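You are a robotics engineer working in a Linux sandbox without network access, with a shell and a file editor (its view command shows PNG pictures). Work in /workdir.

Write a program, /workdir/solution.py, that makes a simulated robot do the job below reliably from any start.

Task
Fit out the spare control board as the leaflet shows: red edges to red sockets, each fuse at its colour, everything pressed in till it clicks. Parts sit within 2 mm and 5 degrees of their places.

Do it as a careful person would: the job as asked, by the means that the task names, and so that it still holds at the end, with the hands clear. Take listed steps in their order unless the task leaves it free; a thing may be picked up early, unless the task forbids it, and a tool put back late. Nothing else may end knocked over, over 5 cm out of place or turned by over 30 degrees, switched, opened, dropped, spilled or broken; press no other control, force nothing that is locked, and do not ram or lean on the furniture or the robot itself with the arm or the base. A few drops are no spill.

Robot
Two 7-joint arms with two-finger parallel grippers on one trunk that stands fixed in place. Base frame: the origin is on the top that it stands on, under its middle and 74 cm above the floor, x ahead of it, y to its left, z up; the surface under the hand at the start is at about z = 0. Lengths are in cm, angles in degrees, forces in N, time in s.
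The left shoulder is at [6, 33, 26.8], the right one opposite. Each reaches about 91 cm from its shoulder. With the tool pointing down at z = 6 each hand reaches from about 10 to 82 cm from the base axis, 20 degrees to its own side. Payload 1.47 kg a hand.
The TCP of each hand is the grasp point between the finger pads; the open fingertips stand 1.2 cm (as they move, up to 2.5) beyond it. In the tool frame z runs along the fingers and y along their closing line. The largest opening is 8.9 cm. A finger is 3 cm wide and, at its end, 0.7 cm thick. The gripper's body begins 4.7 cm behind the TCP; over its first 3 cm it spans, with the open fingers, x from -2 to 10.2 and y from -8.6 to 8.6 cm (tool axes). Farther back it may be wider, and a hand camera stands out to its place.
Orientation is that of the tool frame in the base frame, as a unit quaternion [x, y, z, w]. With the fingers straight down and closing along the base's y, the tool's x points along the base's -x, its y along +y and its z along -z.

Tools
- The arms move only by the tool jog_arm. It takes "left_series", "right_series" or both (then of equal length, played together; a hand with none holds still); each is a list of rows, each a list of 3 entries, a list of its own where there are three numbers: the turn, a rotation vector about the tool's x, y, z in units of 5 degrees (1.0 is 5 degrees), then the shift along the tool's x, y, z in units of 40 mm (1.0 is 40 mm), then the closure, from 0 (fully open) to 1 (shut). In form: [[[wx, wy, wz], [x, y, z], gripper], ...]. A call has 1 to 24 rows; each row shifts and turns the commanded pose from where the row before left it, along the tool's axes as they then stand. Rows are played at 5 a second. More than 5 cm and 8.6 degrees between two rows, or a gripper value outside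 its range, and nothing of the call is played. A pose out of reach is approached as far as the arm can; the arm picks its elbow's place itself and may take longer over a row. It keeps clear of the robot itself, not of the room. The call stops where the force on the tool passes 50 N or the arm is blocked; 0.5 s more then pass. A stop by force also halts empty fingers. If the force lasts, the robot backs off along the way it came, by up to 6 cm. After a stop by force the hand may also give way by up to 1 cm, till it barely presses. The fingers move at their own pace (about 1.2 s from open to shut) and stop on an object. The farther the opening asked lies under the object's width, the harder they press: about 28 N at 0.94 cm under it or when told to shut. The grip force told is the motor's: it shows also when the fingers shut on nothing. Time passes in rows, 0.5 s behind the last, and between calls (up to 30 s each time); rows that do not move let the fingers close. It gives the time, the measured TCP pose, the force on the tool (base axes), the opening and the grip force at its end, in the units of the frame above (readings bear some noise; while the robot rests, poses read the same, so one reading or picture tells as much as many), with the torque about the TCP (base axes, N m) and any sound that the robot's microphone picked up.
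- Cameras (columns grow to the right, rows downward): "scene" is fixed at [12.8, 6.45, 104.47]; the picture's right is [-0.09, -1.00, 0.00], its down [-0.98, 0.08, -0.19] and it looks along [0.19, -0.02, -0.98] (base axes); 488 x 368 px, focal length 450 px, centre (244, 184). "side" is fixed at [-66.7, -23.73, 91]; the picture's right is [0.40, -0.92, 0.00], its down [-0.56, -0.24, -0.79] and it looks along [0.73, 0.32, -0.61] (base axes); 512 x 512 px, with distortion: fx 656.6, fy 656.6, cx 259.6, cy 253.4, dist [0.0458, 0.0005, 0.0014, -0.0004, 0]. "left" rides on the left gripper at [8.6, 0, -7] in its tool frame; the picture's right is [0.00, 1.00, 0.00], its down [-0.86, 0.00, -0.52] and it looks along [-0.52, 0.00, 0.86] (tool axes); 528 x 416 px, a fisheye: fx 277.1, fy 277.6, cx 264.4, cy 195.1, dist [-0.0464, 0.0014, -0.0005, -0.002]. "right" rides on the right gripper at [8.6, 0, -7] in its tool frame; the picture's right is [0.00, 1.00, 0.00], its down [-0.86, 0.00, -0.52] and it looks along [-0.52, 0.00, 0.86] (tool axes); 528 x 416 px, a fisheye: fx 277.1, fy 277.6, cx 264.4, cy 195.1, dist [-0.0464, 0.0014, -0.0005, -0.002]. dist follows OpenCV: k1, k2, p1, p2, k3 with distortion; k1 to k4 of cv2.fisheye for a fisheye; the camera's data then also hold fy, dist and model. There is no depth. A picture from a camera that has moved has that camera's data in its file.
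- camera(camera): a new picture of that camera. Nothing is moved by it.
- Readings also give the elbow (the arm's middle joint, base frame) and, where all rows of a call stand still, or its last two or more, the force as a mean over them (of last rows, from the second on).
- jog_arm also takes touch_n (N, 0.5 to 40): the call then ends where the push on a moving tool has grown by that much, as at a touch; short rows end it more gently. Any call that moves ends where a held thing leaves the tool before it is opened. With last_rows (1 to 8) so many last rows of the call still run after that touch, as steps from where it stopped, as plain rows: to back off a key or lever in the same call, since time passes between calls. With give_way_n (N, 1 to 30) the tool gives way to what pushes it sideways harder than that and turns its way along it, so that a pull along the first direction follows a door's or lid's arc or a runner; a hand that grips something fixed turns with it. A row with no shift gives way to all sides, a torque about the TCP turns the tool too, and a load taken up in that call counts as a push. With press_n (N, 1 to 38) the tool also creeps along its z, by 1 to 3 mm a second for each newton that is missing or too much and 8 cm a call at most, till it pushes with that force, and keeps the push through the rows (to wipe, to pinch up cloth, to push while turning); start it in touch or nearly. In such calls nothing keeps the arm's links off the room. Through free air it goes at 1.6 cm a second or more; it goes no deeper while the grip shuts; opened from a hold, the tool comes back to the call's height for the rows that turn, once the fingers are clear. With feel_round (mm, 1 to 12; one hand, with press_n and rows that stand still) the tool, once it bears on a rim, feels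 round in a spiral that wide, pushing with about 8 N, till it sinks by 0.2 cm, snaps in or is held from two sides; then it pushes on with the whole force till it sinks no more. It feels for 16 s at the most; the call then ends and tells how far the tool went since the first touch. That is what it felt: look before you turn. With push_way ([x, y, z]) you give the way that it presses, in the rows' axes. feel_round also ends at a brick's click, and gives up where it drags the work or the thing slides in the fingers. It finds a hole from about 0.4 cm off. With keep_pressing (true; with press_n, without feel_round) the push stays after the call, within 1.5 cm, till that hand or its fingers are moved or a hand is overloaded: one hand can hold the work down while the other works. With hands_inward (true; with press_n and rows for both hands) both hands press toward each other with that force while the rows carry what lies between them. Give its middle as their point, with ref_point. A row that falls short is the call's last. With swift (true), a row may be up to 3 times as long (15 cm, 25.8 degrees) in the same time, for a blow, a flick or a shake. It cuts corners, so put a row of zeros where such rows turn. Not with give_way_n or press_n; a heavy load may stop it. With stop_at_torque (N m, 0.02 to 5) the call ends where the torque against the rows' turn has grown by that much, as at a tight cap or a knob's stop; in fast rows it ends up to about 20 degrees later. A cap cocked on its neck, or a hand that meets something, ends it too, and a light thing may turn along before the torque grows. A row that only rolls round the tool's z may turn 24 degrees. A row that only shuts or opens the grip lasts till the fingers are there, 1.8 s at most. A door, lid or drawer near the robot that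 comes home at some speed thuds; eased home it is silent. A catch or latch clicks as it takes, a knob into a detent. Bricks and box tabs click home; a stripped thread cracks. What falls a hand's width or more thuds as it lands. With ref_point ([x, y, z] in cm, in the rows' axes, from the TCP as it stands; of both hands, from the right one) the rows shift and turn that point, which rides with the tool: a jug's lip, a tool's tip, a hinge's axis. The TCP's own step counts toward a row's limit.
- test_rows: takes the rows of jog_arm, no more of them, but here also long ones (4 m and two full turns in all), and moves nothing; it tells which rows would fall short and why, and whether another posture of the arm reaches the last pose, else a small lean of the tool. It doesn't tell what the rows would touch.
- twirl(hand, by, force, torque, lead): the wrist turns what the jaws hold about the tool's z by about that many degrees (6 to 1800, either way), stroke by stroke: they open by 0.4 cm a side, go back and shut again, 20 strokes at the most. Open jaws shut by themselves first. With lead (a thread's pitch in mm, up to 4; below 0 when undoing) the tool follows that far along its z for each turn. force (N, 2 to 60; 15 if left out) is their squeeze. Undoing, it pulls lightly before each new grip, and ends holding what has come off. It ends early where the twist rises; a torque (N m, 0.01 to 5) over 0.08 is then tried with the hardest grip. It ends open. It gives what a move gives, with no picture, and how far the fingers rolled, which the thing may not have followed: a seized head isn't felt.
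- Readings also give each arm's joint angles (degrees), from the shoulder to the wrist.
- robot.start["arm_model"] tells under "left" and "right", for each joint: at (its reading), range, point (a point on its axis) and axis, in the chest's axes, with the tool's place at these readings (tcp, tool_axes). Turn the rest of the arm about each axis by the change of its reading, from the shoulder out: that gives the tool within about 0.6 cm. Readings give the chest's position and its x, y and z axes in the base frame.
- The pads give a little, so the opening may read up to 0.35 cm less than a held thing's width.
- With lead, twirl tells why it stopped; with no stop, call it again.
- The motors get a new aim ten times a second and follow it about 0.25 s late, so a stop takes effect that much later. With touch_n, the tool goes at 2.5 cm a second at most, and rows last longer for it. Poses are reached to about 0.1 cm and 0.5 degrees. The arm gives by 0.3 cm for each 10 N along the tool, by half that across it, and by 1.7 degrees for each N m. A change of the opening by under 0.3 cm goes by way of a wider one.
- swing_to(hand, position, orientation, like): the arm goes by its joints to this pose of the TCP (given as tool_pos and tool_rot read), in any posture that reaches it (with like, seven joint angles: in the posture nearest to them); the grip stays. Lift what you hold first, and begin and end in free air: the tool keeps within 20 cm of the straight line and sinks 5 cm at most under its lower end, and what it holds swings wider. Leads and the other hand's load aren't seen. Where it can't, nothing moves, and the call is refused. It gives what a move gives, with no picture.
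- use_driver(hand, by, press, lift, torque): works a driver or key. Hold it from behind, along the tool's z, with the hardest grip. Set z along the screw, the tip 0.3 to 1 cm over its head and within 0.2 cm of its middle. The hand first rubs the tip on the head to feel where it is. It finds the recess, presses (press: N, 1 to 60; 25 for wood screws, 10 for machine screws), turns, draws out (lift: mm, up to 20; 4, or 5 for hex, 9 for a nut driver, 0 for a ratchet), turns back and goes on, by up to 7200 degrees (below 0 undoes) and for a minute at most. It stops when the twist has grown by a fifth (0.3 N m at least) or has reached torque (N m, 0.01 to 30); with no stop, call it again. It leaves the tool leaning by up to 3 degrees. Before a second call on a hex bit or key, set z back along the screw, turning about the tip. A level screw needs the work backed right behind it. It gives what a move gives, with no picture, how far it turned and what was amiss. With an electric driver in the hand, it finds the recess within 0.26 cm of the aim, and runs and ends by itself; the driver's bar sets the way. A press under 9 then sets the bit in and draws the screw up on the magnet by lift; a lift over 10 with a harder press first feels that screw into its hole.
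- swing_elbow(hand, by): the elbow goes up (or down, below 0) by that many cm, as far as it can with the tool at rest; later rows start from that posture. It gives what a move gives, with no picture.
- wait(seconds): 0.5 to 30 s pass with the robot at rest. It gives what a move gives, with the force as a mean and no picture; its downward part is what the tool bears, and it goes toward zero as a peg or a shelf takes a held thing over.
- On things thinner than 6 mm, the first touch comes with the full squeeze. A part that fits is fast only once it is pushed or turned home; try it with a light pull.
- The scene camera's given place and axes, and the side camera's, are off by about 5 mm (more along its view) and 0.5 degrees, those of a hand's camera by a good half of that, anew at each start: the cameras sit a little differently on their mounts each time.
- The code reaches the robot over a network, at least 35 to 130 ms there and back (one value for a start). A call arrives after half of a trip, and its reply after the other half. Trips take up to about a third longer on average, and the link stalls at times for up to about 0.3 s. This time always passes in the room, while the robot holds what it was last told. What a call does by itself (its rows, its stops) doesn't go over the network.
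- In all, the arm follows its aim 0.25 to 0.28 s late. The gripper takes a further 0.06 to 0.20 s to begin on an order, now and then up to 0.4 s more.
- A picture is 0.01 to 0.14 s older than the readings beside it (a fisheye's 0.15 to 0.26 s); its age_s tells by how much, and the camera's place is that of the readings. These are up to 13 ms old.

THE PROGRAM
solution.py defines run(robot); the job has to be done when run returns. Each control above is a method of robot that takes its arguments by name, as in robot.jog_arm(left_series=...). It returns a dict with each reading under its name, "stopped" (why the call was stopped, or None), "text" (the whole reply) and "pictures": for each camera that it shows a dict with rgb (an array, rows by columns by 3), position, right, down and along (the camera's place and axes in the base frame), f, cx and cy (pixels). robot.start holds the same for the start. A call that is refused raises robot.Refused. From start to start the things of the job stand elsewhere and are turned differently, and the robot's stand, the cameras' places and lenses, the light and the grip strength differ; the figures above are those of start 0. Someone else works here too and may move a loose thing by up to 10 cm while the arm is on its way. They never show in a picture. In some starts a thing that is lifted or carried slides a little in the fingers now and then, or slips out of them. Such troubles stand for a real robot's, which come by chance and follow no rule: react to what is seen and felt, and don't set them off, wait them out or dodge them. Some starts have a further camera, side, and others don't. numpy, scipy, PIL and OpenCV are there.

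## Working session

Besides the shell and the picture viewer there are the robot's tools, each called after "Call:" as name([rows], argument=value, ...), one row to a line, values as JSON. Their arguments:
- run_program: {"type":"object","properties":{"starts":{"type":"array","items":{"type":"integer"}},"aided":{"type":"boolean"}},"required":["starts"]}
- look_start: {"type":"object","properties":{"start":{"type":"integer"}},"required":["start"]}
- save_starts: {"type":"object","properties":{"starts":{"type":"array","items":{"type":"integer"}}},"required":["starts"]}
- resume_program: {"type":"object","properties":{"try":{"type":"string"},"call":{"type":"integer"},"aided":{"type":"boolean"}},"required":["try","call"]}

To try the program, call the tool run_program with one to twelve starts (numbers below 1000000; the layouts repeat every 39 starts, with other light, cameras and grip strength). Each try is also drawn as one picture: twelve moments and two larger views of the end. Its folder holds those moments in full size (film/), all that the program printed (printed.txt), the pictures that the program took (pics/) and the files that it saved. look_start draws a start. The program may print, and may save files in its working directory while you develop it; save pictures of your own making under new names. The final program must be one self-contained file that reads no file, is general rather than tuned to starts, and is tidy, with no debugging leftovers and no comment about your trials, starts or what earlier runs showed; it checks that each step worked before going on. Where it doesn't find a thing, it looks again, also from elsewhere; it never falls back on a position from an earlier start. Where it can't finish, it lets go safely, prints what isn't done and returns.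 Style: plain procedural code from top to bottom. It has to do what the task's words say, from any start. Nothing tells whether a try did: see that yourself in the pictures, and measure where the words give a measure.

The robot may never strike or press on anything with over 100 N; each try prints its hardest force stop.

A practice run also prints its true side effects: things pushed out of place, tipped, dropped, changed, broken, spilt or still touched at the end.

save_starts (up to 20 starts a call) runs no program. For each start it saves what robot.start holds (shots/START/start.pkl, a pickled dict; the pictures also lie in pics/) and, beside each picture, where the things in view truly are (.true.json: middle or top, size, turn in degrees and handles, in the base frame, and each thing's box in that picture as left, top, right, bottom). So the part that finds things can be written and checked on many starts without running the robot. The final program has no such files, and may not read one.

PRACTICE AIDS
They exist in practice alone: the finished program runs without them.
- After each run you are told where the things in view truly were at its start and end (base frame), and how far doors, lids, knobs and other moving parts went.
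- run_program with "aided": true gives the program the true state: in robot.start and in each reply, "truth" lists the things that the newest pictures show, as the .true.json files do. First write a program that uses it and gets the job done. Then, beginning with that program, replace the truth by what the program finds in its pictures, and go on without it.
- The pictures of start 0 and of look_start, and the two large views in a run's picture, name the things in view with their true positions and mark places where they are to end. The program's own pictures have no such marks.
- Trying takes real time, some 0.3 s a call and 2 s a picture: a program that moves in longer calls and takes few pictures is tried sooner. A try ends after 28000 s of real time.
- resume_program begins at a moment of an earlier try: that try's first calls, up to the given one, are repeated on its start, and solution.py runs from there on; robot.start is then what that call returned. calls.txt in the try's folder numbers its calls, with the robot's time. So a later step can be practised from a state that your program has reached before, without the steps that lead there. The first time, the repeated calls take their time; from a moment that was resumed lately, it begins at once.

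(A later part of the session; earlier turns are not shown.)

```bash
cd /workdir && cat src/arm.py src/motion.py
```

```text
# ---------------------------------------------------------------- arms: kinematics and clearance

HANDS = ("left", "right")
# Balls (link, x, y, z, radius) that cover the right arm standing straight up, from its shoulder;
# the left arm is its mirror image.
ARM_BALLS = np.array([
    [2, 0, 8, 0, 6.0], [2, 0, 8, 9, 6.0], [2, 0, 0, 11, 5.8], [3, 0, 0, 20, 5.4], [3, 4.5, 0, 28.5, 5.6],
    [4, 5.3, -9, 29.3, 5.2], [4, 0, -8, 36, 5.2], [4, -2.5, 0, 39, 5.0], [4, -2.5, 0, 45, 4.6],
    [5, -2.5, -2, 50, 4.4], [5, -2.5, -6.5, 54, 3.4], [5, -2.5, -7.5, 59, 3.4], [5, -2.5, -7, 63.5, 4.2],
    [6, -2.5, 0, 63.5, 4.8], [6, -6.5, 0, 63.5, 4.8], [6, -10.1, 0, 63, 4.8], [6, -10.1, 0, 69, 4.4]])
# Balls (x, y, z, radius) that cover the gripper's body, knuckles and camera, in the tool frame.
HAND_BALLS = np.array([
    [0, 0, -15, 4.4], [0, 0, -11.5, 4.2], [0, 3.2, -7.7, 3.0], [0, -3.2, -7.7, 3.0], [0, 0, -7.7, 3.0],
    [8.6, 0, -7.5, 1.9], [5.5, 0, -9, 1.6], [-4.0, 0, -9.8, 2.6],
    [0, 6.5, -5.5, 2.2], [0, -6.5, -5.5, 2.2]])
EASY_RANGE = np.array([[-160, 160], [-52, 70], [-85, 85], [40, 168], [-105, 105], [-50, 145], [-170, 170]])
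JOINT_WEIGHTS = np.array([1, 1, 0.8, 0.8, 0.5, 0.5, 0.3])
TRUNK_BALLS = np.array([[0, 0, 3, 6], [4, 0, 9, 3.8], [-1, 0, 9, 5], [-6, 0, 9, 5]]
                       + [[-0.2 * (z - 10), 0, z, 3.0] for z in range(14, 95, 4)], float)


def read_arm_model(hand):
    """Joint axes and tool frame of the arm standing straight up, in the base frame."""
    model = state["readings"]["arm_model"][hand]
    chest = frame(np.array(state["readings"]["chest axes"]).T, state["readings"]["chest position"])
    points, axes, T = [], [], chest
    for point, axis, angle in zip(np.array(model["point"]), np.array(model["axis"]), model["at"]):
        points.append(apply(T, point))
        axes.append(unit(T[:3, :3] @ axis))
        rot = turn(axis, -angle)
        T = T @ frame(rot, point - rot @ point)
    u, _, vt = np.linalg.svd(np.array(model["tool_axes"]).T)
    tool = T @ frame(u @ vt, model["tcp"])
    axes = np.array(axes)
    cross = np.cross(np.eye(3)[None], axes[:, None, :])
    links = np.r_[ARM_BALLS[:, 0], np.full(len(HAND_BALLS), 7)].astype(int) - 1
    mirror = [1, 1 if hand == "right" else -1, 1]
    centres = np.vstack([ARM_BALLS[:, 1:4] * mirror + points[0], apply(tool, HAND_BALLS[:, :3])])
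    column = [np.r_[points[0][:2], z, 6.3] for z in (0, 6, 12, 18, 24, 28)] + [np.r_[points[0][:2] - [6.5, 0], 2.5, 3.6]]
    return {"points": np.array(points), "axes": axes, "cross": cross, "cross2": cross @ cross, "tool": tool,
            "range": np.array(model["range"]), "links": links, "centres": centres,
            "radii": np.r_[ARM_BALLS[:, 4], HAND_BALLS[:, 3]], "column": np.array(column)}


def link_frames(hand, joints):
    """For postures (n, 7): turns (n, 7, 3, 3) and shifts (n, 7, 3) of the links from the straight arm."""
    arm = state["arms"][hand]
    a = np.radians(np.atleast_2d(joints))[..., None, None]
    own = np.eye(3) + np.sin(a) * arm["cross"] + (1 - np.cos(a)) * arm["cross2"]
    shift = arm["points"] - (own @ arm["points"][..., None])[..., 0]
    for i in range(1, 7):
        shift[:, i] = shift[:, i - 1] + (own[:, i - 1] @ shift[:, i, :, None])[..., 0]
        own[:, i] = own[:, i - 1] @ own[:, i]
    return own, shift


def tool_frames(hand, joints):
    rot, shift = link_frames(hand, joints)
    T = np.tile(np.eye(4), (len(rot), 1, 1))
    T[:, :3, :3], T[:, :3, 3] = rot[:, 6], shift[:, 6]
    return T @ state["arms"][hand]["tool"]


def solve_postures(hand, goals, seeds, rounds=30):
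    """Postures near the seeds (n, 7) that put the tool at the goals, and which of them get there."""
    arm = state["arms"][hand]
    q = np.array(seeds, float).reshape(-1, 7)
    goals = np.broadcast_to(goals, (len(q), 4, 4))
    reached = np.zeros(len(q), bool)
    todo = np.arange(len(q))
    for _ in range(rounds):
        rot, shift = link_frames(hand, q[todo])
        tip = rot[:, 6] @ arm["tool"][:3, 3] + shift[:, 6]
        rest = goals[todo, :3, :3] @ (rot[:, 6] @ arm["tool"][:3, :3]).transpose(0, 2, 1)
        error = np.hstack([(goals[todo, :3, 3] - tip) / 30, rotation_vector(rest)])
        size = np.linalg.norm(error, axis=1)
        reached[todo] = size < 0.002
        axes = (rot @ arm["axes"][..., None])[..., 0]
        points = (rot @ arm["points"][..., None])[..., 0] + shift
        J = np.concatenate([np.cross(axes, tip[:, None] - points) / 30, axes], 2)
        error *= np.minimum(1, 0.6 / (size + 1e-9))[:, None]
        step = J @ np.linalg.solve(J.transpose(0, 2, 1) @ J + 0.003 * np.eye(6), error[..., None])
        moved = q[todo] + np.degrees(step[..., 0])
        moved[:, ::2] = (moved[:, ::2] + 180) % 360 - 180
        moved[:, 1::2] = np.clip(moved[:, 1::2], arm["range"][1::2, 0], arm["range"][1::2, 1])
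        q[todo] = moved
        todo = todo[size >= 0.002]
        if not len(todo):
            break
    return q, reached & (joint_margin(hand, q) > 0)


def joint_margin(hand, joints):
    limits = state["arms"][hand]["range"]
    return np.minimum(joints - limits[:, 0], limits[:, 1] - joints).min(-1)


def arm_balls(hand, joints):
    arm = state["arms"][hand]
    rot, shift = link_frames(hand, joints)
    return (rot[:, arm["links"]] @ arm["centres"][..., None])[..., 0] + shift[:, arm["links"]]


def box_distance(points, boxes):
    """Least signed distance of points (..., 3) from boxes given as (frame, half sizes)."""
    least = np.full(points.shape[:-1], 99.0)
    for T, half in boxes:
        out = np.abs((points - T[:3, 3]) @ T[:3, :3]) - half
        least = np.minimum(least, np.linalg.norm(np.maximum(out, 0), axis=-1) + np.minimum(out.max(-1), 0))
    return least


def ball_gap(centres, radii, others):
    """Least gap between balls (n, k, 3) and fixed balls (m, 4)."""
    squared = (centres ** 2).sum(-1)[..., None] - 2 * centres @ others[:, :3].T + (others[:, :3] ** 2).sum(-1)
    return (np.sqrt(np.maximum(squared, 0)) - others[:, 3] - radii[:, None]).min((1, 2))


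def other_hand(hand):
    return HANDS[1 - HANDS.index(hand)]


def joints_of(hand):
    return np.array(state["readings"][hand + "_joint angles"])


def clearances(hand, joints, extra=(), other=None):
    """Least gaps (cm) of the arm in these postures: from the bench and low things, from tall things, from the robot.

    extra holds further balls in the tool frame; other is the other arm's posture, if it counts.
    """
    arm = state["arms"][hand]
    joints = np.atleast_2d(joints)
    centres, radii, links = arm_balls(hand, joints), arm["radii"], arm["links"]
    if len(extra):
        extra = np.array(extra, float)
        tools = tool_frames(hand, joints)
        more = (tools[:, None, :3, :3] @ extra[:, :3, None])[..., 0] + tools[:, None, :3, 3]
        centres, radii = np.concatenate([centres, more], 1), np.r_[radii, extra[:, 3]]
        links = np.r_[links, np.full(len(extra), 6)]
    below = centres[..., 2].copy()
    near = below - radii < 9
    below[near] = np.minimum(below[near], box_distance(centres[near], state["low boxes"]))
    own = [ball_gap(centres, radii, np.vstack([TRUNK_BALLS, state["arms"][other_hand(hand)]["column"]])) - 0.7,
           ball_gap(centres[:, links >= 4], radii[links >= 4], arm["column"]) - 1.2]
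    for upper, lower in ((links == 1, links >= 4), (links == 2, links >= 5), ((links == 3) | (links == 4), links == 6)):
        between = np.linalg.norm(centres[:, upper, None] - centres[:, None, lower], axis=-1)
        own.append((between - radii[upper, None] - radii[lower]).min((1, 2)) - 1.5)
    if other is not None:
        name = other_hand(hand)
        balls = np.c_[arm_balls(name, other)[0], state["arms"][name]["radii"]]
        own.append(ball_gap(centres, radii, np.vstack([balls, np.r_[tool_frames(name, other)[0, :3, 3], 6.0]])) - 3)
    return np.c_[(below - radii).min(1), (box_distance(centres, state["walls"]) - radii).min(1) - 2, np.min(own, 0)]


def travel_balls(hand):
    """Balls round the fingers and what they hold, for moves through free air."""
    half = state["readings"][hand + "_finger_gap"] / 2 + 0.4
    balls = [[0, half, 0.8, 2.2], [0, -half, 0.8, 2.2]]
    part = state["held"][hand]
    if part is not None:
        lo, hi = MODELS[part["kind"]]["bounds"]
        radius = np.linalg.norm((hi - lo)[1:]) / 2 + 0.3
        for x in np.linspace(lo[0], hi[0], 5)[[1, 3]]:
            balls.append(np.r_[apply(part["in_hand"], np.r_[x, (lo + hi)[1:] / 2]), radius])
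    return np.array(balls)


def posture_cost(hand, joints, gaps):
    """Low for postures with room to spare, far from the joints' limits, with the elbow up and nothing twisted."""
    limits = state["arms"][hand]["range"]
    margins = np.minimum(joints - limits[:, 0], limits[:, 1] - joints)
    rot, shift = link_frames(hand, joints)
    elbow = (rot[:, 3] @ state["arms"][hand]["points"][3] + shift[:, 3])[:, 2]
    twisted = np.maximum(0, np.maximum(EASY_RANGE[:, 0] - joints, joints - EASY_RANGE[:, 1])).sum(1)
    return ((np.maximum(0, 1 - margins / 25) ** 2).sum(1) * 4 + np.maximum(0, 1 - gaps.min(1) / 4) ** 2 * 4
            + np.maximum(0, 1 - np.abs(joints[:, 5]) / 25) ** 2 + twisted / 12
            + (56 - elbow) / 15 + (joints[:, 4] / 110) ** 2 + (joints[:, 2] / 110) ** 2)


def find_postures(hand, goals, extra=(), other=None, least_gap=0.6, seeds=24):
    """For each goal, the clear postures that reach it and their costs, best first."""
    arm = state["arms"][hand]
    goals = np.array(goals).reshape(-1, 4, 4)
    q = state["random"].normal([0, 10, 0, 110, 0, 50, 0], [35, 30, 40, 30, 55, 45, 130], (len(goals), seeds, 7))
    toward = goals[:, :3, 3] - 20 * goals[:, :3, 2] - arm["points"][0]
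    q[..., 0] += (np.degrees(np.arctan2(toward[:, 1], toward[:, 0])) * arm["axes"][0, 2])[:, None]
    q[:, 0] = joints_of(hand)
    q = np.clip(q.reshape(-1, 7), arm["range"][:, 0], arm["range"][:, 1])
    q, good = solve_postures(hand, np.repeat(goals, seeds, 0), q)
    good &= joint_margin(hand, q) > 5
    cost = np.full(len(q), np.inf)
    if good.any():
        gaps = clearances(hand, q[good], extra, other)
        cost[good] = np.where(gaps.min(1) >= least_gap, posture_cost(hand, q[good], gaps), np.inf)
    found = []
    for postures, costs in zip(q.reshape(-1, seeds, 7), cost.reshape(-1, seeds)):
        order = np.argsort(costs)[:np.isfinite(costs).sum()]
        found.append((postures[order], costs[order]))
    return found


def travel_gaps(hand, joints, zone):
    """The clearances for a move through free air; the edge of the zone, a box for the tool to stay in, counts as tall."""
    gaps = clearances(hand, joints, travel_balls(hand), joints_of(other_hand(hand)))
    if zone is not None:
        gaps[:, 1] = np.minimum(gaps[:, 1], np.maximum(4.5 - box_distance(tool_frames(hand, joints)[:, :3, 3], [zone]), 0))
    return gaps


def way_is_clear(hand, start, goal, ends):
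    """Whether a straight joint move keeps off everything; near the ends of its path it may be as close as they are."""
    postures, end_gaps, zone = ends
    q = np.linspace(start, goal, 3 + int(np.abs((goal - start) * JOINT_WEIGHTS).max() / 2))
    from_ends = np.linalg.norm((q[:, None] - postures) * JOINT_WEIGHTS, axis=-1)[..., None]
    needed = np.minimum([2.5, 2.5, 1.5], (end_gaps - 0.4 + from_ends / 15).min(1))
    return bool((travel_gaps(hand, q, zone) >= needed).all())


def grow_trees(hand, ends):
    """A chain of postures from one end to the other, found by growing a random tree from each; or None."""
    postures, random = ends[0], state["random"]
    trees = [[(q, None)] for q in postures]
    for tree, tool in zip(trees, tool_frames(hand, postures)):
        for rise in (5, 12, 22):
            q, good = solve_postures(hand, shifted(tool, rise * UP), tree[-1][0])
            if good[0] and way_is_clear(hand, tree[-1][0], q[0], ends):
                tree.append((q[0], len(tree) - 1))
    lowest, highest = np.minimum(EASY_RANGE[:, 0], postures.min(0)), np.maximum(EASY_RANGE[:, 1], postures.max(0))
    for attempt in range(700):
        tree, target = trees[attempt % 2], trees[1 - attempt % 2]
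        if attempt >= 1:
            aim = postures[0] + (postures[1] - postures[0]) * random.uniform() + random.normal(0, 15 + attempt / 12, 7)
            aim = np.clip(aim, lowest, highest)
            near = int(np.argmin([np.linalg.norm((q - aim) * JOINT_WEIGHTS) for q, _ in tree]))
            step = aim - tree[near][0]
            aim = tree[near][0] + step * min(1, 50 / np.linalg.norm(step * JOINT_WEIGHTS))
            if not way_is_clear(hand, tree[near][0], aim, ends):
                continue
            tree.append((aim, near))
        near = int(np.argmin([np.linalg.norm((q - tree[-1][0]) * JOINT_WEIGHTS) for q, _ in target]))
        if way_is_clear(hand, tree[-1][0], target[near][0], ends):
            halves = [[], []]
            for half, nodes, index in zip(halves, (tree, target), (len(tree) - 1, near)):
                while index is not None:
                    posture, index = nodes[index]
                    half.append(posture)
            return halves[attempt % 2][::-1] + halves[1 - attempt % 2]
    return None


def plan_path(hand, start, goal, zone):
    """Postures to pass, ending with the goal, such that straight joint moves between them are clear; or None."""
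    ends = np.array([start, goal]), travel_gaps(hand, [start, goal], zone), zone
    if ends[1][1].min() < -0.5:
        return None
    chain = [start, goal] if way_is_clear(hand, start, goal, ends) else grow_trees(hand, ends)
    for share in (0.6, 0.5, 0.3, 0.2, 0) if chain else ():
        i = 1
        while i < len(chain) - 1:
            before, here, after = chain[i - 1:i + 2]
            if way_is_clear(hand, before, after, ends):
                del chain[i]
                continue
            chord = (after - before) * JOINT_WEIGHTS
            along = np.clip((here - before) * JOINT_WEIGHTS @ chord / (chord @ chord), 0, 1)
            tighter = here + share * (before + along * (after - before) - here)
            if way_is_clear(hand, before, tighter, ends) and way_is_clear(hand, tighter, after, ends):
                chain[i] = tighter
            i += 1
    return chain and chain[1:]
# ---------------------------------------------------------------- moving the hands

FULL_GAP = 8.9


def call(name, **arguments):
    reply = getattr(state["robot"], name)(**arguments)
    state["readings"].update(reply)
    state["tool"] = {hand: tool_pose(hand) for hand in HANDS}
    state["clicks"] += "snap" in str(reply.get("heard"))
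    trace(name, arguments, reply)
    return reply


def tool_pose(hand):
    readings = state["readings"]
    return frame(Rotation.from_quat(readings[hand + "_tool_rot"]).as_matrix(), readings[hand + "_tool_pos"])


def rows_between(start, goal, closure, step):
    spin = rotation_vector(start[:3, :3].T @ goal[:3, :3])
    shift = goal[:3, 3] - start[:3, 3]
    count = max(1, int(np.ceil(max(np.linalg.norm(shift) / step, np.degrees(np.linalg.norm(spin)) / 6))))
    rows = []
    for i in range(count):
        rot = start[:3, :3] @ cv2.Rodrigues(spin * i / count)[0]
        rows.append([(np.degrees(spin) / count / 5).tolist(), (rot.T @ shift / count / 4).tolist(), closure])
    return rows


def jog(hand, *goals, step=1.0, rest=0, **options):
    """Leads the tool straight through the goals, then stands still for some rows; gives the last reply."""
    rows, start, closure = [], state["tool"][hand], state["closure"][hand]
    for goal in goals:
        rows += rows_between(start, goal, closure, step)
        start = goal
    rows += [[[0, 0, 0], [0, 0, 0], closure]] * rest
    for i in range(0, len(rows), 24):
        reply = call("jog_arm", **{hand + "_series": rows[i:i + 24]}, **options)
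        if reply["stopped"]:
            break
    return reply


def creep(hand, *goals, step=0.5, touch_n=6, rest=0):
    """A short, gentle move; with the tool set to give way it also ends closer to its goal."""
    return jog(hand, *goals, step=step, rest=rest, touch_n=touch_n, give_way_n=20)


def arrived(hand, goal):
    distance, angle = apart(state["tool"][hand], goal)
    return distance < 0.8 and angle < 3


def set_gap(hand, gap):
    state["closure"][hand] = float(np.clip(1 - gap / FULL_GAP, 0, 1))
    return jog(hand, rest=1)[hand + "_finger_gap"]


def swing(hand, posture, goal=None, depth=0):
    """One joint move to the posture; in halves where the tool would stray from the straight line, or the move is refused.

    Gives "there", "refused", "stopped", or "astray" if the arm took another posture.
    """
    start = joints_of(hand)
    poses = tool_frames(hand, np.linspace(start, posture, 9))
    tips, goal = poses[:, :3, 3], poses[-1] if goal is None else goal
    stray = np.linalg.norm(tips - np.linspace(tips[0], tips[-1], 9), axis=1).max()
    if stray < 12 and tips[:, 2].min() > min(tips[0, 2], tips[-1, 2]) - 3:
        try:
            reply = call("swing_to", hand=hand, position=goal[:3, 3].tolist(), like=posture.tolist(),
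                         orientation=Rotation.from_matrix(goal[:3, :3]).as_quat().tolist())
            if reply["stopped"] or not arrived(hand, goal):
                return "stopped"
            meant, taken = arm_balls(hand, [posture, joints_of(hand)])
            return "there" if np.linalg.norm(meant - taken, axis=1).max() < 5 else "astray"
        except state["robot"].Refused as refusal:
            trace("refused", posture, refusal)
    if depth == 4:
        return "refused"
    outcome = swing(hand, (start + posture) / 2, None, depth + 1)
    return swing(hand, posture, goal, depth + 1) if outcome == "there" else outcome


def travel(hand, goal, postures):
    """Brings the tool through free air to the goal, in the first of these postures that it can get to.

    A part is carried low and well over the bench where there is such a way.
    """
    over_bench = (state["board"] @ frame(None, [0, -4, 0]), np.array([47, 24, 26]))
    for zone in [None] if state["held"][hand] is None else [over_bench, None]:
        for posture in postures[:4]:
            outcome = "refused"
            for passing in plan_path(hand, joints_of(hand), posture, zone) or []:
                outcome = swing(hand, passing, goal if passing is posture else None)
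                if outcome != "there":
                    break
            trace("travel", (hand, posture, zone), outcome)
            if outcome == "stopped":
                jog(hand, shifted(state["tool"][hand], 3 * UP), touch_n=10)
                return False
            if outcome != "refused" and arrived(hand, goal):
                return True
    return False


def choose_parking(hand):
    """A folded posture, turned as far from the work as the room allows."""
    arm, best, least = state["arms"][hand], None, np.inf
    toward = state["board"][:3, 3] - arm["points"][0]
    facing = np.degrees(np.arctan2(toward[1], toward[0])) * arm["axes"][0, 2]
    work = [(state["board"] @ frame(None, [0, -2, 0]), np.array([36, 18, 60]))]
    for shoulder, elbow in ((-15, 125), (-25, 145), (-35, 130), (-42, 152)):
        for way in (-1, 1):
            for roll in (-90, 0, 90, 160):
                q = np.tile([0.0, shoulder, 0, elbow, 0, 180 - shoulder - elbow, roll], (36, 1))
                q[:, 0] = np.clip(facing + way * 5 * np.arange(36), *EASY_RANGE[0])
                gaps = clearances(hand, q, [[0, 0, 0, 4.0]])[:, 1:].min(1)
                balls = arm_balls(hand, q)
                room = np.minimum(box_distance(balls, work)[:, arm["links"] >= 4].mean(1), 20)
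                room += np.minimum(np.linalg.norm((balls - state["board"][:3, 3])[..., :2], axis=-1).min(1), 30)
                costs = (np.arange(36) / 4 - room + 4 * np.maximum(4 - gaps, 0)
                         + 4 * np.maximum(2.5 - np.minimum.accumulate(gaps), 0))
                if costs.min() < least:
                    best, least = q[costs.argmin()], costs.min()
    return best


def park(hand):
    posture = state["parking"][hand]
    pose = tool_frames(hand, posture)[0]
    return arrived(hand, pose) or travel(hand, pose, [posture] * 3)


def take_up(hand):
    """Makes this the working hand."""
    state["active"] = hand
    park(other_hand(hand))
```

```bash
cd /workdir && cat src/vision.py src/views.py
```

```text
# ---------------------------------------------------------------- fitting box models to pictures

FAR = np.float32(1e4)
FACE_NORMALS = np.repeat(np.eye(3), 2, 0) * np.tile([-1, 1], 3)[:, None]


def bounding_corners(model):
    lo, hi = model["bounds"]
    return lo + SIGNS * (hi - lo)


def middle_of(model):
    return sum(model["bounds"]) / 2


def blur(image, sigma):
    return cv2.GaussianBlur(image, (0, 0), sigma, borderType=cv2.BORDER_REPLICATE).reshape(image.shape)


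def sample_rays(view, density):
    """Rays (3, rows, columns) through the whole picture; staggered, so that straight edges fall evenly."""
    cache = state.setdefault("rays", {})
    key = (view["name"], density)
    if key not in cache:
        v, u = np.indices((int(view["rgb"].shape[0] * density), int(view["rgb"].shape[1] * density)))
        pixels = np.dstack([u + (v * 0.618) % 1, v + (u * 0.618) % 1]) / density - 0.5
        cache[key] = np.ascontiguousarray(rays(view["lens"], pixels).transpose(2, 0, 1), np.float32)
    return cache[key]


def window_round(view, points, pad):
    """The pixel box (left, top, right, bottom) that holds these points, or None if they are out of view."""
    local = apply(inverse(view["camera"]), points)
    pixels = project(view["lens"], np.vstack([local, (local + local[::-1][np.argsort(local[:, 0])]) / 2]))
    size = np.array(view["rgb"].shape[1::-1])
    lo = np.clip(np.floor((pixels.min(0) - pad) / 4) * 4, 0, size).astype(int)
    hi = np.clip(np.ceil((pixels.max(0) + pad) / 4) * 4, 0, size).astype(int)
    return (*lo, *hi) if (hi - lo).min() >= 12 and local[:, 2].max() > 1 else None


def cast(model, T, view, window, density):
    """Depth and box number for each ray of the window; also the rays and their origin in the model's frame."""
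    left, top, right, bottom = (int(edge * density) for edge in window)
    camera = inverse(T) @ view["camera"]
    along = np.tensordot(camera[:3, :3].astype(np.float32), sample_rays(view, density)[:, top:bottom, left:right], 1)
    reciprocal = 1 / (along + np.float32(1e-12))
    local = apply(inverse(camera), model["corners"])
    pixels = (project(view["lens"], local) + 0.5) * density - [left, top]
    span = (pixels.max(1) - pixels.min(1)).max(1, keepdims=True)
    pad = 1.5 + span * span / (1000 * density)
    size = [right - left, bottom - top]
    first = np.clip(pixels.min(1) - pad, 0, size).astype(int)
    last = np.clip(pixels.max(1) + pad + 1, 0, size).astype(int)
    lo = (model["lo"] - camera[:3, 3]).astype(np.float32)[..., None, None]
    hi = (model["hi"] - camera[:3, 3]).astype(np.float32)[..., None, None]
    depth = np.full(size[::-1], FAR)
    number = np.full(size[::-1], -1, np.int32)
    for i in np.flatnonzero((last > first).all(1) & (local[..., 2].max(1) > 0.5)):
        area = np.s_[first[i, 1]:last[i, 1], first[i, 0]:last[i, 0]]
        a, b = lo[i] * reciprocal[(slice(None),) + area], hi[i] * reciprocal[(slice(None),) + area]
        enter = np.minimum(a, b).max(0)
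        hit = (enter < np.maximum(a, b).min(0)) & (enter < depth[area]) & (enter > 0)
        np.copyto(depth[area], enter, where=hit)
        number[area][hit] = i
    return depth, number, along, camera[:3, 3].astype(np.float32)


def make_patch(view, model, T, pad, screens=()):
    """The piece of a view round a model, with the (model, pose) pairs that may hide some of it."""
    window = window_round(view, apply(T, bounding_corners(model)), pad)
    if window is None:
        return None
    return {"view": view, "window": window, "screens": list(screens) + view["fingers"], "layers": {}}


def patch_layer(patch, scale, density):
    """The patch's pixels at a scale, their weights, and the depth of what may hide the model."""
    if (scale, density) not in patch["layers"]:
        view, (left, top, right, bottom) = patch["view"], patch["window"]
        size = (int((right - left) * scale), int((bottom - top) * scale))
        image = cv2.resize(view["rgb"][top:bottom, left:right], size, interpolation=cv2.INTER_AREA)
        usable = cv2.resize(view["usable"][top:bottom, left:right], size, interpolation=cv2.INTER_AREA)
        depth = np.full((size[1] * density, size[0] * density), FAR)
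        for model, T in patch["screens"]:
            depth = np.minimum(depth, cast(model, T, view, patch["window"], scale * density)[0])
        patch["layers"][scale, density] = image, usable, depth
    return patch["layers"][scale, density]


def colour_priors(model, T, groups, up):
    """Expected colour of each (material, face) group, and how firmly it is held: shade and gloss are loose."""
    albedo = model["colours"][groups // 6]
    facing = FACE_NORMALS[groups % 6] @ T[:3, :3].T @ up
    expected = albedo * (0.74 + 0.26 * facing)[:, None]
    gloss = np.where(facing > 0.6, 0.5, 0.07) + 0.6 * (np.ptp(albedo, axis=1) < 0.1 * albedo.max(1)) * albedo[:, 0]
    spread = (0.4 ** 2 * albedo[:, :, None] * albedo[:, None, :] + (gloss ** 2)[:, None, None]
              + 0.06 ** 2 * np.eye(3))
    return expected, 0.06 ** 2 * np.linalg.inv(spread)


def compare(model, T, patch, level, slopes=True):
    """Draws the model into the patch in the best fitting colours and tells how well that matches.

    Gives the cost with and without the model, and the normal equations for a nudge about the model's origin.
    """
    scale, density, sigma, sharpen = level
    view = patch["view"]
    image, usable, screen = patch_layer(patch, scale, density)
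    height, width = usable.shape
    depth, number, along, origin = cast(model, T, view, patch["window"], scale * density)
    hit = (number >= 0) & (depth < screen + 0.1)
    if hit.sum() < 6:
        return None
    shrink = lambda a: cv2.resize(a.astype(np.float32), (width, height), interpolation=cv2.INTER_AREA)
    hidden = cv2.dilate(shrink((number >= 0) & ~hit), np.ones((3, 3), np.uint8))
    mask = (usable * (hidden < 0.1))[..., None]
    boxes, direction = number[hit], along[:, hit].T
    entry = (np.where(direction > 0, model["lo"][boxes], model["hi"][boxes]) - origin) / (direction + 1e-12)
    axis = entry.argmax(1)
    faces = 2 * axis + (direction[np.arange(len(axis)), axis] < 0)
    groups, members = np.unique(model["material"][boxes] * 6 + faces, return_inverse=True)
    count = len(groups)
    label = np.full(hit.shape, count)
    label[hit] = members
    rows, columns = np.nonzero(hit)
    cover = np.bincount(((rows // density) * width + columns // density) * count + members,
                        minlength=height * width * count).reshape(height, width, count)
    cover = cover.astype(np.float32) / density ** 2
    if "ground" in patch and not sharpen:
        behind = shrink(patch["ground"])
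    else:
        outside = (cv2.dilate(shrink(number >= 0), np.ones((3, 3), np.uint8)) < 0.05) * usable + 1e-5
        outside = np.dstack([image * outside[..., None], outside]).astype(np.float32)
        behind = blur(outside, 2.0) + 0.02 * cv2.blur(outside, (21, 21))
        behind = behind[..., :3] / behind[..., 3:]

    def filtered(layers, own):
        layers = blur(blur(layers, own) * mask if own else layers * mask, sigma)
        return (layers - sharpen * blur(layers, 2.0)).reshape(height * width, -1)

    lens_blur = 0.62 * scale
    empty = 1 - blur(cover.sum(2), lens_blur)[..., None]
    target, basis = filtered(image - empty * behind, 0), filtered(cover, lens_blur)
    expected, firmness = colour_priors(model, T, groups, view["up"])
    firmness = firmness * (0.5 * (basis ** 2).sum(0) + 0.02)[:, None, None]
    prior = np.zeros((count, 3, count, 3))
    prior[np.arange(count), :, np.arange(count), :] = firmness
    prior = prior.reshape(3 * count, 3 * count)
    tolerance = 0.22 * (1 - 0.65 * sharpen)
    weight = np.ones((height * width, 1), np.float32)
    for _ in range(2):
        system = np.kron(basis.T @ (basis * weight), np.eye(3)) + prior
        colours = np.linalg.solve(system, (basis.T @ (target * weight)).ravel() + prior @ expected.ravel())
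        residual = target - basis @ colours.reshape(-1, 3).astype(np.float32)
        squared = (residual ** 2).sum(1, keepdims=True) / tolerance ** 2
        weight = 1 / np.sqrt(1 + squared)
    off = colours - expected.ravel()
    plain = 2 * np.sqrt(1 + (filtered(image - behind, 0) ** 2).sum(1) / tolerance ** 2) - 2
    misfit, odd_colours = 2 * np.sqrt(1 + squared[:, 0]) - 2, off @ prior @ off / tolerance ** 2
    own = empty.ravel() < 0.97
    materials = (cover * mask).reshape(-1, count) @ np.eye(len(model["names"]), dtype=np.float32)[groups // 6]
    result = {"cost": float(misfit.sum() + odd_colours), "plain": float(plain.sum()), "contrast": float(plain[own].sum()),
              "gain": float((plain - misfit)[own].sum() - odd_colours), "area": float(materials.sum()),
              "tints": materials.T ** 2 @ np.c_[tint_of(image).reshape(-1, 2), np.ones(len(own))] / scale ** 2,
              "colours": colours.reshape(-1, 3), "groups": groups, "residual": residual, "cover": cover,
              "behind": behind, "weight": weight, "mask": mask}
    if not slopes:
        return result

    palette = np.vstack([colours.reshape(-1, 3), np.zeros(3)]).astype(np.float32)
    to_camera = inverse(view["camera"]) @ T
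    change = np.zeros((height * width, 18), np.float32)
    for axis, (down, right) in enumerate(((0, 1), (1, 0))):
        rows, columns = np.nonzero(label[down:, right:] != label[:label.shape[0] - down, :label.shape[1] - right])
        pair = (rows, columns), (rows + down, columns + right)
        shades = [palette[label[at]] + (label[at] == count)[:, None] * behind[at[0] // density, at[1] // density]
                  for at in pair]
        second = depth[pair[1]] < depth[pair[0]]
        at = rows + down * second, columns + right * second
        point = origin + along[:, at[0], at[1]].T * depth[at][:, None]
        local = apply(to_camera, point)
        moved = project(view["lens"], local[:, None] + 0.01 * np.vstack([np.zeros(3), view["camera"][:3, :3]]))
        flow = (moved[:, 1:, axis] - moved[:, :1, axis]) * (100 * scale)
        flow = np.hstack([flow, np.cross(point @ T[:3, :3].T, flow)])
        values = ((shades[0] - shades[1])[:, :, None] * flow[:, None, :] / (2 * density)).reshape(-1, 18)
        for at in pair:
            np.add.at(change, (at[0] // density) * width + at[1] // density, values.astype(np.float32))
    J = filtered(change.reshape(height, width, 18), lens_blur).reshape(-1, 3, 6)
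    weighted = (J * weight[:, :, None]).reshape(-1, 6)
    coupling = (basis.T @ weighted.reshape(-1, 18)).reshape(3 * count, 6)
    result["H"] = (weighted.T @ J.reshape(-1, 6) - coupling.T @ np.linalg.solve(system, coupling)) / tolerance ** 2
    result["J"] = J
    result["g"] = weighted.T @ residual.ravel() / tolerance ** 2
    return result


# Levels of detail: picture scale, rays per pixel and side, extra blur, and how much of the smooth part is dropped.
COARSE, ROUGH, MEDIUM, FINE = (0.25, 2, 1.6, 0.0), (0.5, 1, 1.3, 0.0), (0.5, 2, 0.7, 0.6), (1, 2, 0.6, 0.95)


def firmness_of(shift, degrees):
    """Information matrix for these standard deviations (one number or one per axis)."""
    return np.diag(1 / np.r_[np.broadcast_to(shift, 3), np.radians(np.broadcast_to(degrees, 3))] ** 2)


def in_axes(information, T):
    """An information matrix that was given in the axes of T, in the outer axes."""
    turned = np.kron(np.eye(2), T[:3, :3])
    return turned @ information @ turned.T


def refine(model, T, patches, levels, anchor=None):
    """Gauss-Newton on the pose. anchor is (pose, information): what is known beforehand.

    Gives the pose, the last comparison of each patch, and the information about the pose.
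    """
    known, information = anchor or (T, np.zeros((6, 6)))
    results, H = [], np.zeros((6, 6))
    for level, rounds in levels:
        best, least, step = T, np.inf, np.zeros(6)
        for _ in range(rounds):
            trial = [r for r in (compare(model, T, patch, level) for patch in patches) if r]
            if not trial:
                return best, results, H
            off = difference(known, T)
            cost = sum(r["cost"] for r in trial) + off @ information @ off
            if cost > 1.02 * least:
                step = 0.35 * step
            else:
                best, least, results, H = T, cost, trial, sum(r["H"] for r in trial)
                to_middle = np.eye(6)
                to_middle[:3, 3:] = np.cross(T[:3, :3] @ middle_of(model), np.eye(3))
                damping = to_middle.T @ firmness_of(0.8, 25) @ to_middle
                step = 1.3 * np.linalg.solve(H + information + damping, sum(r["g"] for r in trial) + information @ off)
            T = nudged(best, step)
            if step @ H @ step < 0.0003 * sum(r["plain"] for r in results):
                break
    return T, results, H
TABLE_COLOUR = np.array([0.75, 0.6, 0.38])


def finger_tip(gap):
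    """How far the fingertips stand beyond the TCP at this opening."""
    return np.sqrt(5.47 ** 2 - (gap / 2 - 0.9) ** 2) - 2.96


def finger_boxes(gap):
    tip, boxes = finger_tip(gap), []
    for side in (-1, 1):
        inner = side * gap / 2
        boxes += [("black", -1.6, 1.6, inner, inner + side * 0.62, tip - 4.0, tip),
                  ("black", -0.8, 0.8, inner, inner + side * 1.3, tip - 5.0, tip - 0.7),
                  ("black", -1.7, 1.7, inner, inner + side * 2.6, tip - 8.0, tip - 4.0)]
    return boxes


def light_of(rgb, usable):
    """Colour and strength of the light, judged by the bench top."""
    pixels = rgb[::4, ::4][usable[::4, ::4] > 0]
    red, green, blue = (pixels + 0.01).T
    wood = (red > 0.25) & (green / red > 0.62) & (green / red < 0.95) & (blue / green > 0.42) & (blue / green < 0.76)
    if wood.sum() < 50:
        return np.ones(3)
    bright = pixels[wood][red[wood] >= np.median(red[wood])]
    return np.median(bright, 0) / TABLE_COLOUR


def robot_balls(camera):
    """Balls that cover the robot, without the wrist and hand that carry this camera."""
    balls = [TRUNK_BALLS]
    for hand in HANDS:
        arm = state["arms"][hand]
        moving = np.c_[arm_balls(hand, joints_of(hand))[0], arm["radii"]]
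        balls += [arm["column"], moving[arm["links"] < (5 if hand == camera else 7)]]
    return np.vstack(balls)


def make_view(name, picture):
    rgb = picture["rgb"].astype(np.float32) / 255
    view = {"name": name, "lens": lens_of(picture), "rgb": rgb, "nominal": camera_frame(picture), "up": UP,
            "fingers": [], "usable": np.ones(rgb.shape[:2], np.float32)}
    view["camera"] = view["nominal"] @ state["mount"].get(name, np.eye(4))
    if name in HANDS:
        view["tool"] = view["nominal"] @ inverse(state["camera_in_tool"][name])
        view["gap"] = state["readings"][name + "_finger_gap"]
        view["fingers"] = [(make_model(finger_boxes(view["gap"])), view["tool"])]
        along = sample_rays(view, 1)
        view["usable"] = ((along[2] > 0.52) & (along[1] < 0.62 * along[2])).astype(np.float32)
    view["rgb"] = (rgb / light_of(rgb, view["usable"])).astype(np.float32)
    view["tint"] = tint_of(blur(view["rgb"], 0.7))
    view["robot"] = robot_balls(name)
    return view


def look(hand, settle=0.7):
    time.sleep(settle)
    picture = state["robot"].camera(camera=hand)["pictures"][hand]
    view = make_view(hand, picture)
    state["tool"][hand] = view["tool"]
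    trace("picture", picture, view)
    return view


def fit(model, T, views, levels, anchor=None, screens=(), pad=10):
    patches = [patch for patch in (make_patch(view, model, T, pad, screens) for view in views) if patch]
    return refine(model, T, patches, levels, anchor)


def calibrate():
    """Solves for the board's pose and the cameras' mounts from all sightings of the board."""
    for _ in range(3):
        H, g = np.zeros((18, 18)), np.zeros(18)
        H[:6, :6] = firmness_of([5, 5, 0.04], [0.1, 0.1, 10])
        flat = frame(turn("z", heading(state["board"])), state["board"][:3, 3] * [1, 1, 0])
        g[:6] = H[:6, :6] @ difference(flat, state["board"])
        for i, hand in enumerate(HANDS):
            own = np.s_[6 + 6 * i:12 + 6 * i]
            H[own, own] = firmness_of(0.25, 0.4)
            g[own] = H[own, own] @ difference(np.eye(4), state["mount"][hand])
            for nominal, seen, information in state["sightings"][hand]:
                camera = nominal @ state["mount"][hand]
                lever = np.cross(np.eye(3), state["board"][:3, 3] - camera[:3, 3])
                J = np.zeros((6, 18))
                J[:, :6] = np.eye(6)
                J[:, own] = -np.block([[np.eye(3), -lever], [np.zeros((3, 3)), np.eye(3)]]) @ np.kron(np.eye(2), camera[:3, :3])
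                H += J.T @ information @ J
                g += J.T @ information @ difference(camera @ seen, state["board"])
        step = np.linalg.solve(H, g)
        state["board"] = nudged(state["board"], step[:6])
        for i, hand in enumerate(HANDS):
            state["mount"][hand] = state["mount"][hand] @ nudged(np.eye(4), step[6 + 6 * i:12 + 6 * i])


def sight_board(view, levels, screens=()):
    T, results, H = fit(MODELS["board"], state["board"], [view], levels, (state["board"], firmness_of(0.3, 0.5)), screens)
    ray = T[:3, 3] - view["camera"][:3, 3]
    distance = np.linalg.norm(ray)
    spread = (np.linalg.inv(H * 0.02 + firmness_of(5, 20))
              + np.linalg.inv(firmness_of(0.002 * distance, np.array([0.025, 0.025, 0.008]) * distance)))
    spread[:3, :3] += np.outer(ray, ray) * (0.0004 * distance) ** 2
    state["sightings"][view["name"]].append((view["nominal"], inverse(view["camera"]) @ T, np.linalg.inv(spread)))
    return T
```

```bash
cd /workdir && cat src/job.py
```

```text
# ---------------------------------------------------------------- taking, fitting and laying down parts

ATTEMPTS = 20
# Where to try in turn to get the pins in: how far along the hand camera's view, and how far across it.
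SEARCH = [(0, 0), (0.15, 0), (-0.15, 0), (0, 0.14), (0, -0.14)]


def hover(hand, tool, postures):
    """Brings the tool to a stand above this pose, in a posture from which it can go straight down to it."""
    take_up(hand)
    goal = raised(tool, HOVER)
    above, reached = solve_postures(hand, goal, postures)
    above = above[reached][:4]
    return travel(hand, goal, above[np.argsort(np.abs(above - joints_of(hand)).max(1) / 100 + np.arange(len(above)) / 2)])


def back_off(hand, height=5.0):
    jog(hand, raised(state["tool"][hand], height), step=1.5, touch_n=15)


def holds(hand, move):
    return -0.4 < state["readings"][hand + "_finger_gap"] - move["width"] < 0.3


def let_go(hand, move, part):
    """Opens the fingers a little and lifts them clear."""
    part["pose"] = state["tool"][hand] @ part["in_hand"]
    set_gap(hand, opening_for(move["width"]))
    state["held"][hand] = None
    state["parts"].append(part)
    back_off(hand)


def note_held(part, move, sure_way):
    """Notes how the part lies in the shut fingers; sure_way is the direction along which its place is best known."""
    tool, gripped = state["tool"][move["hand"]], move["centre"]
    in_hand = inverse(tool) @ part["pose"]
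    rot = tilting(in_hand[:3, move["axis"]], [0, np.sign(in_hand[1, move["axis"]]), 0]) @ in_hand[:3, :3]
    part["in_hand"] = frame(rot, apply(in_hand, gripped) * [1, 0, 1] - rot @ gripped)
    part["sure way"] = sure_way @ tool[:3, :3]
    state["held"][move["hand"]] = part


def pick(part, move):
    """Takes the part and lifts it; tells whether it is in the hand."""
    hand = move["hand"]
    if not hover(hand, part["pose"] @ move["tool"], move["postures"][0]):
        return False
    set_gap(hand, opening_for(move["width"]))
    for height, spread in ((4.0, 0.25), (1.0, 0.08)):
        stopped = creep(hand, raised(part["pose"] @ move["tool"], height))["stopped"]
        if stopped or not refit(part, [look(hand)], spread):
            back_off(hand, HOVER - height)
            lose(part, centre_of(part))
            return False
    goal = part["pose"] @ move["tool"]
    creep(hand, raised(goal, 0.5), raised(goal, min(0, move["bite"] - 0.3)), step=0.25, touch_n=5)
    trace("at grasp", hand, goal)
    if apart(state["tool"][hand], goal)[0] < 0.4:
        set_gap(hand, 0)
    if not holds(hand, move):
        set_gap(hand, opening_for(move["width"]))
        back_off(hand)
        lose(part, centre_of(part))
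        return False
    note_held(part, move, UP)
    forget(part)
    note_obstacles()
    back_off(hand)
    return True


def hand_over(part, give):
    """Passes the held part to the other hand; tells whether that one now holds it."""
    take, model = give["taker"], MODELS[part["kind"]]
    first, second = give["hand"], take["hand"]
    if not travel(first, give["meeting"] @ give["tool"], give["meeting_postures"][0]) or not holds(first, give):
        return False
    views = [look(first)]
    if not measure_held(part, views[0]):
        return False
    tool = state["tool"][first]
    part["pose"] = tool @ part["in_hand"]
    set_gap(second, take["width"] + 1.0)
    before = drawn_back(part["pose"] @ take["tool"], MEETING_GAP)
    if not travel(second, before, solve_postures(second, before, give["meeting_postures"][1])[0]):
        return False
    for distance in (3.0, 1.0):
        if creep(second, drawn_back(part["pose"] @ take["tool"], distance), touch_n=4)["stopped"]:
            break
        views = [views[0], look(second)]
        anchor = (part["pose"], 30 * in_axes(firmness_of([0.15, 0.04, 0.15], [1, 6, 1]), tool))
        part["pose"] = fit(model, part["pose"], views, [(MEDIUM, 3), (FINE, 4)], anchor, views[0]["fingers"])[0]
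        trace("meeting", part, (difference(part["pose"], anchor[0]), judge(part["kind"], part["pose"], views[1:], views[0]["fingers"])))
    else:
        goal = part["pose"] @ take["tool"]
        creep(second, goal, step=0.25, touch_n=3)
        trace("at grasp", second, goal)
        if apart(state["tool"][second], goal)[0] < 0.25 and holds(first, give):
            set_gap(second, 0)
    taken = holds(second, take)
    if taken:
        note_held(part, take, tool[:3, 1])
        state["held"][first] = None
    set_gap(*((first, opening_for(give["width"])) if taken else (second, opening_for(take["width"]))))
    jog(second, before, step=2, touch_n=10)
    take_up(second if taken else first)
    return taken


def measure_held(part, view):
    """Finds in the hand's own view where the part sits in the fingers; tells whether it is as it should be."""
    kind = part["kind"]
    model, tool, screens = MODELS[kind], view["tool"], scenery()
    known = tool @ part["in_hand"]
    loose = 30 * in_axes(firmness_of([0.4, 0.06, 0.4], [1.5, 12, 1.5]), tool)
    T = fit(model, known, [view], [(ROUGH, 4), (MEDIUM, 4)], (known, loose), screens, 20)[0]
    ray = unit(apply(T, middle_of(model)) - view["camera"][:3, 3])
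    slid = np.linalg.norm(np.cross(ray, apply(T, middle_of(model)) - apply(known, middle_of(model))))
    way = tool[:3, :3] @ part["sure way"]
    loose[:3, :3] += 30 * np.outer(way, way) / (0.04 + max(0, slid - 0.1)) ** 2
    T = fit(model, T, [view], [(MEDIUM, 2), (FINE, 5)], (known, loose), screens)[0]
    verdict = judge(kind, T, [view], screens)
    trace("held", part, (inverse(tool) @ T, slid, verdict))
    hardly_visible = view["gap"] < 0.8
    if hardly_visible:
        recognised = verdict["share"] > 0.5 and slid > 0.25
    else:
        recognised = verdict["share"] > 0.3 and (kind not in DRIVERS or verdict["hue"] > 0.25)
    if recognised:
        part["in_hand"] = inverse(tool) @ T
    return recognised or hardly_visible


def aim_at_seat(part, move):
    """The tool pose that puts the held part in its seat, as the hand's camera shows the two; None if the part is lost."""
    view = look(move["hand"])
    if not holds(move["hand"], move) or not measure_held(part, view):
        return None
    screens = scenery()[1:] + [(MODELS[part["kind"]], view["tool"] @ part["in_hand"])]
    anchor = (state["board"], 50 * firmness_of([0.08, 0.08, 0.04], 0.15))
    board = fit(MODELS["board"], state["board"], [view], [(MEDIUM, 2), (FINE, 3)], anchor, screens)[0]
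    goal = board @ inverse(state["board"]) @ move["goal"] @ inverse(part["in_hand"])
    trace("over seat", move["hand"], (goal, board))
    return goal


def height_over(hand, goal):
    return state["tool"][hand][2, 3] - goal[2, 3]


def push_in(hand, goal, entry, force):
    """Lowers the pins into the socket and presses; where they bear on its rim, they feel for the holes."""
    clicks, above = state["clicks"], shifted(goal, (entry + 0.15) * UP)
    for _ in range(2):
        creep(hand, above)
        if np.linalg.norm(difference(state["tool"][hand], above)[:2]) < 0.08:
            break
    trace("at grasp", hand, goal)
    creep(hand, shifted(goal, -0.1 * UP), step=0.1, touch_n=5)
    trace("pushed", hand, goal)
    if state["clicks"] == clicks:
        feeling = {"feel_round": 2} if height_over(hand, goal) > 0.2 else {}
        jog(hand, rest=5, press_n=force, push_way=(-state["tool"][hand][2, :3]).tolist(), **feeling)
        trace("pushed", hand, goal)


def insert(part, move, rim):
    """Lines the held part up over its seat and pushes it in; tells whether it clicked."""
    hand, entry, clicks = move["hand"], rim - move["goal"][2, 3], state["clicks"]
    creep(hand, shifted(move["goal"] @ inverse(part["in_hand"]), (entry + 2.2) * UP))
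    goal = aim_at_seat(part, move)
    for along, across in SEARCH:
        if goal is not None:
            creep(hand, shifted(goal, (entry + 0.45) * UP))
            goal = aim_at_seat(part, move)
        if goal is None or height_over(hand, goal) > entry + 0.9:
            return False
        sideways = unit(goal[:3, 1] * [1, 1, 0])
        offset = along * np.cross(sideways, UP) + across * sideways
        push_in(hand, shifted(goal, offset), entry, 20 if part["kind"] == "host module" else 15)
        if state["clicks"] > clicks:
            return True
        jog(hand, shifted(state["tool"][hand], (entry + 0.45 - height_over(hand, goal)) * UP), step=0.2)
    return False


def set_down(part, move, pose):
    """Lowers the held part to this pose till it touches, and lets go."""
    hand = move["hand"]
    creep(hand, raised(pose @ inverse(part["in_hand"]), 1.5))
    measure_held(part, look(hand))
    goal = pose @ inverse(part["in_hand"])
    creep(hand, raised(goal, 0.5))
    for _ in range(2):
        creep(hand, raised(goal, -0.3), step=0.15, touch_n=3)
        if height_over(hand, goal) < 0.2:
            break
    let_go(hand, move, part)


def press_home(part):
    """Presses on the part with the shut fingertips; tells whether it clicked."""
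    model, clicks = MODELS[part["kind"]], state["clicks"]
    top = apply(part["pose"], model["bounds"][1] * UP)
    fingers = make_model(finger_boxes(0)[:2] + finger_boxes(0)[3:5])
    tools = np.array([frame(turn("z", heading(part["pose"]) + yaw) @ POINT_DOWN, top + finger_tip(0) * UP) for yaw in range(0, 360, 30)])
    risks = risk_of(separation(tools, fingers, solids_near([BENCH] + scenery([part]), top, 5)))
    grasps = [{"cost": risk, "tool": inverse(part["pose"]) @ tool, "width": 0} for risk, tool in zip(risks, tools)]
    for move in with_hands(grasps, [part["pose"]])[:2]:
        hand, goal = move["hand"], part["pose"] @ move["tool"]
        if hover(hand, goal, move["postures"][0]):
            set_gap(hand, 0)
            jog(hand, shifted(goal, UP), touch_n=6)
            look(hand)
            jog(hand, shifted(goal, 0.3 * UP), shifted(goal, -1.5 * UP), step=0.15, touch_n=20)
            back_off(hand)
            break
    return state["clicks"] > clicks


def near_seat(part, seat):
    middle = middle_of(MODELS[part["kind"]])
    offset = apply(part["pose"], middle) - apply(seat, middle)
    trace("off seat", part, (np.linalg.norm(offset[:2]), offset[2], apart(part["pose"], seat)[1]))
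    return np.linalg.norm(offset[:2]) < 0.3 and offset[2] < 0.7 and apart(part["pose"], seat)[1] < 10


def shows_seated(part, seat, views):
    """Whether the views show the part in its seat, the right way round."""
    model, screens = MODELS[part["kind"]], scenery([part])
    anchor = (seat, 30 * firmness_of([0.3, 0.3, 0.06], 8))
    part["pose"] = fit(model, seat, views, [(ROUGH, 3), (MEDIUM, 3), (FINE, 4)], anchor, screens)[0]
    verdict = judge(part["kind"], part["pose"], views, screens)
    trace("seated", part, verdict)
    return verdict["share"] > 0.3 and verdict["lead"] > -0.1 and near_seat(part, seat)


def confirm_seated(part, seat):
    """Looks at a part that has clicked, if need be from elsewhere too, and notes it as fitted if it sits right."""
    part["seated"] = (shows_seated(part, seat, [look(state["active"])])
                      or shows_seated(part, seat, close_views(seat[:3, 3] + UP, radius_of(part["kind"]))))
    if part["seated"]:
        part["pose"] = seat
    else:
        lose(part, seat[:3, 3])
    return part["seated"]


def put_aside(part, move, pose):
    """Lays the part, if it is still held, on a free spot, the same side up as in this pose."""
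    hand = move["hand"]
    jog(hand, rest=4)
    poses = free_spots(part, 24)[0] @ resting_pose(part["kind"], pose[2, :3])
    costs, postures = arm_options(hand, poses @ inverse(part["in_hand"]), move["width"])
    for i in np.argsort(costs)[:3]:
        if holds(hand, move) and hover(hand, poses[i] @ inverse(part["in_hand"]), postures[i]) and holds(hand, move):
            set_down(part, move, poses[i])
            return
    if holds(hand, move):
        jog(hand, shifted(state["tool"][hand], -state["tool"][hand][2, 3] * UP), step=0.4, touch_n=3)
        let_go(hand, move, part)
    state["held"][hand] = None
    lose(part, state["tool"][hand][:3, 3])


def carry(part, move, rim):
    """Takes the part to its seat or to a better spot; tells whether it now sits in its seat."""
    if not pick(part, move):
        return False
    if "taker" in move:
        origin = part["pose"]
        if not hand_over(part, move):
            put_aside(part, move, origin)
            return False
        move = move["taker"]
    hand, goal = move["hand"], move["goal"]
    if not (holds(hand, move) and hover(hand, goal @ inverse(part["in_hand"]), move["postures"][-1]) and holds(hand, move)):
        put_aside(part, move, goal)
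    elif not move["fitting"]:
        set_down(part, move, goal)
    elif insert(part, move, rim):
        let_go(hand, move, part)
        return confirm_seated(part, goal)
    else:
        back_off(hand, 4.0)
        put_aside(part, move, goal)
        state["hints"].append(goal[:3, 3])
    return False


def fit_part(kind, place, rim):
    """Finds a part of this kind and fits it in its place; tells whether that worked."""
    for attempt in range(ATTEMPTS):
        state["setbacks"] = max(0, attempt - 1)
        part = find_part(kind)
        if part is None:
            return False
        seats = [seat for seat in seat_poses(kind, place) if apart(seat, part["pose"])[0] < 1 and near_seat(part, seat)]
        if seats and press_home(part):
            if confirm_seated(part, seats[0]):
                return True
            continue
        moved, move = plan_move(part, place)
        trace("plan", moved, move)
        if move is None:
            lose(part, centre_of(part))
        elif carry(moved, move, rim):
            return True
    return False


def prepare(robot):
    state.clear()
    state.update(robot=robot, readings=dict(robot.start), random=np.random.default_rng(0), clicks=0, setbacks=0,
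                 active="left", parts=[], holders=[], hints=[], tried=[], closure={hand: 0.0 for hand in HANDS},
                 held={hand: None for hand in HANDS}, mount={hand: np.eye(4) for hand in HANDS},
                 sightings={hand: [] for hand in HANDS})
    state["tool"] = {hand: tool_pose(hand) for hand in HANDS}
    state["arms"] = {hand: read_arm_model(hand) for hand in HANDS}
    state["camera_in_tool"] = {hand: inverse(tool_pose(hand)) @ camera_frame(robot.start["pictures"][hand]) for hand in HANDS}


def run(robot):
    prepare(robot)
    views = first_look()
    if views is None:
        print("The board was not found; nothing is fitted.")
        return
    note_obstacles()
    state["parking"] = {hand: choose_parking(hand) for hand in HANDS}
    survey(views, first_time=True)
    del views
    for kind in ("fan bridge", "host module"):
        find_part(kind)
    check_board()
    for number, step in enumerate(STEPS):
        if not fit_part(*step):
            print("Not fitted:", ", ".join(kind for kind, _, _ in STEPS[number:]))
            break
    else:
        print("All parts are fitted.")
    for hand in HANDS:
        park(hand)
```

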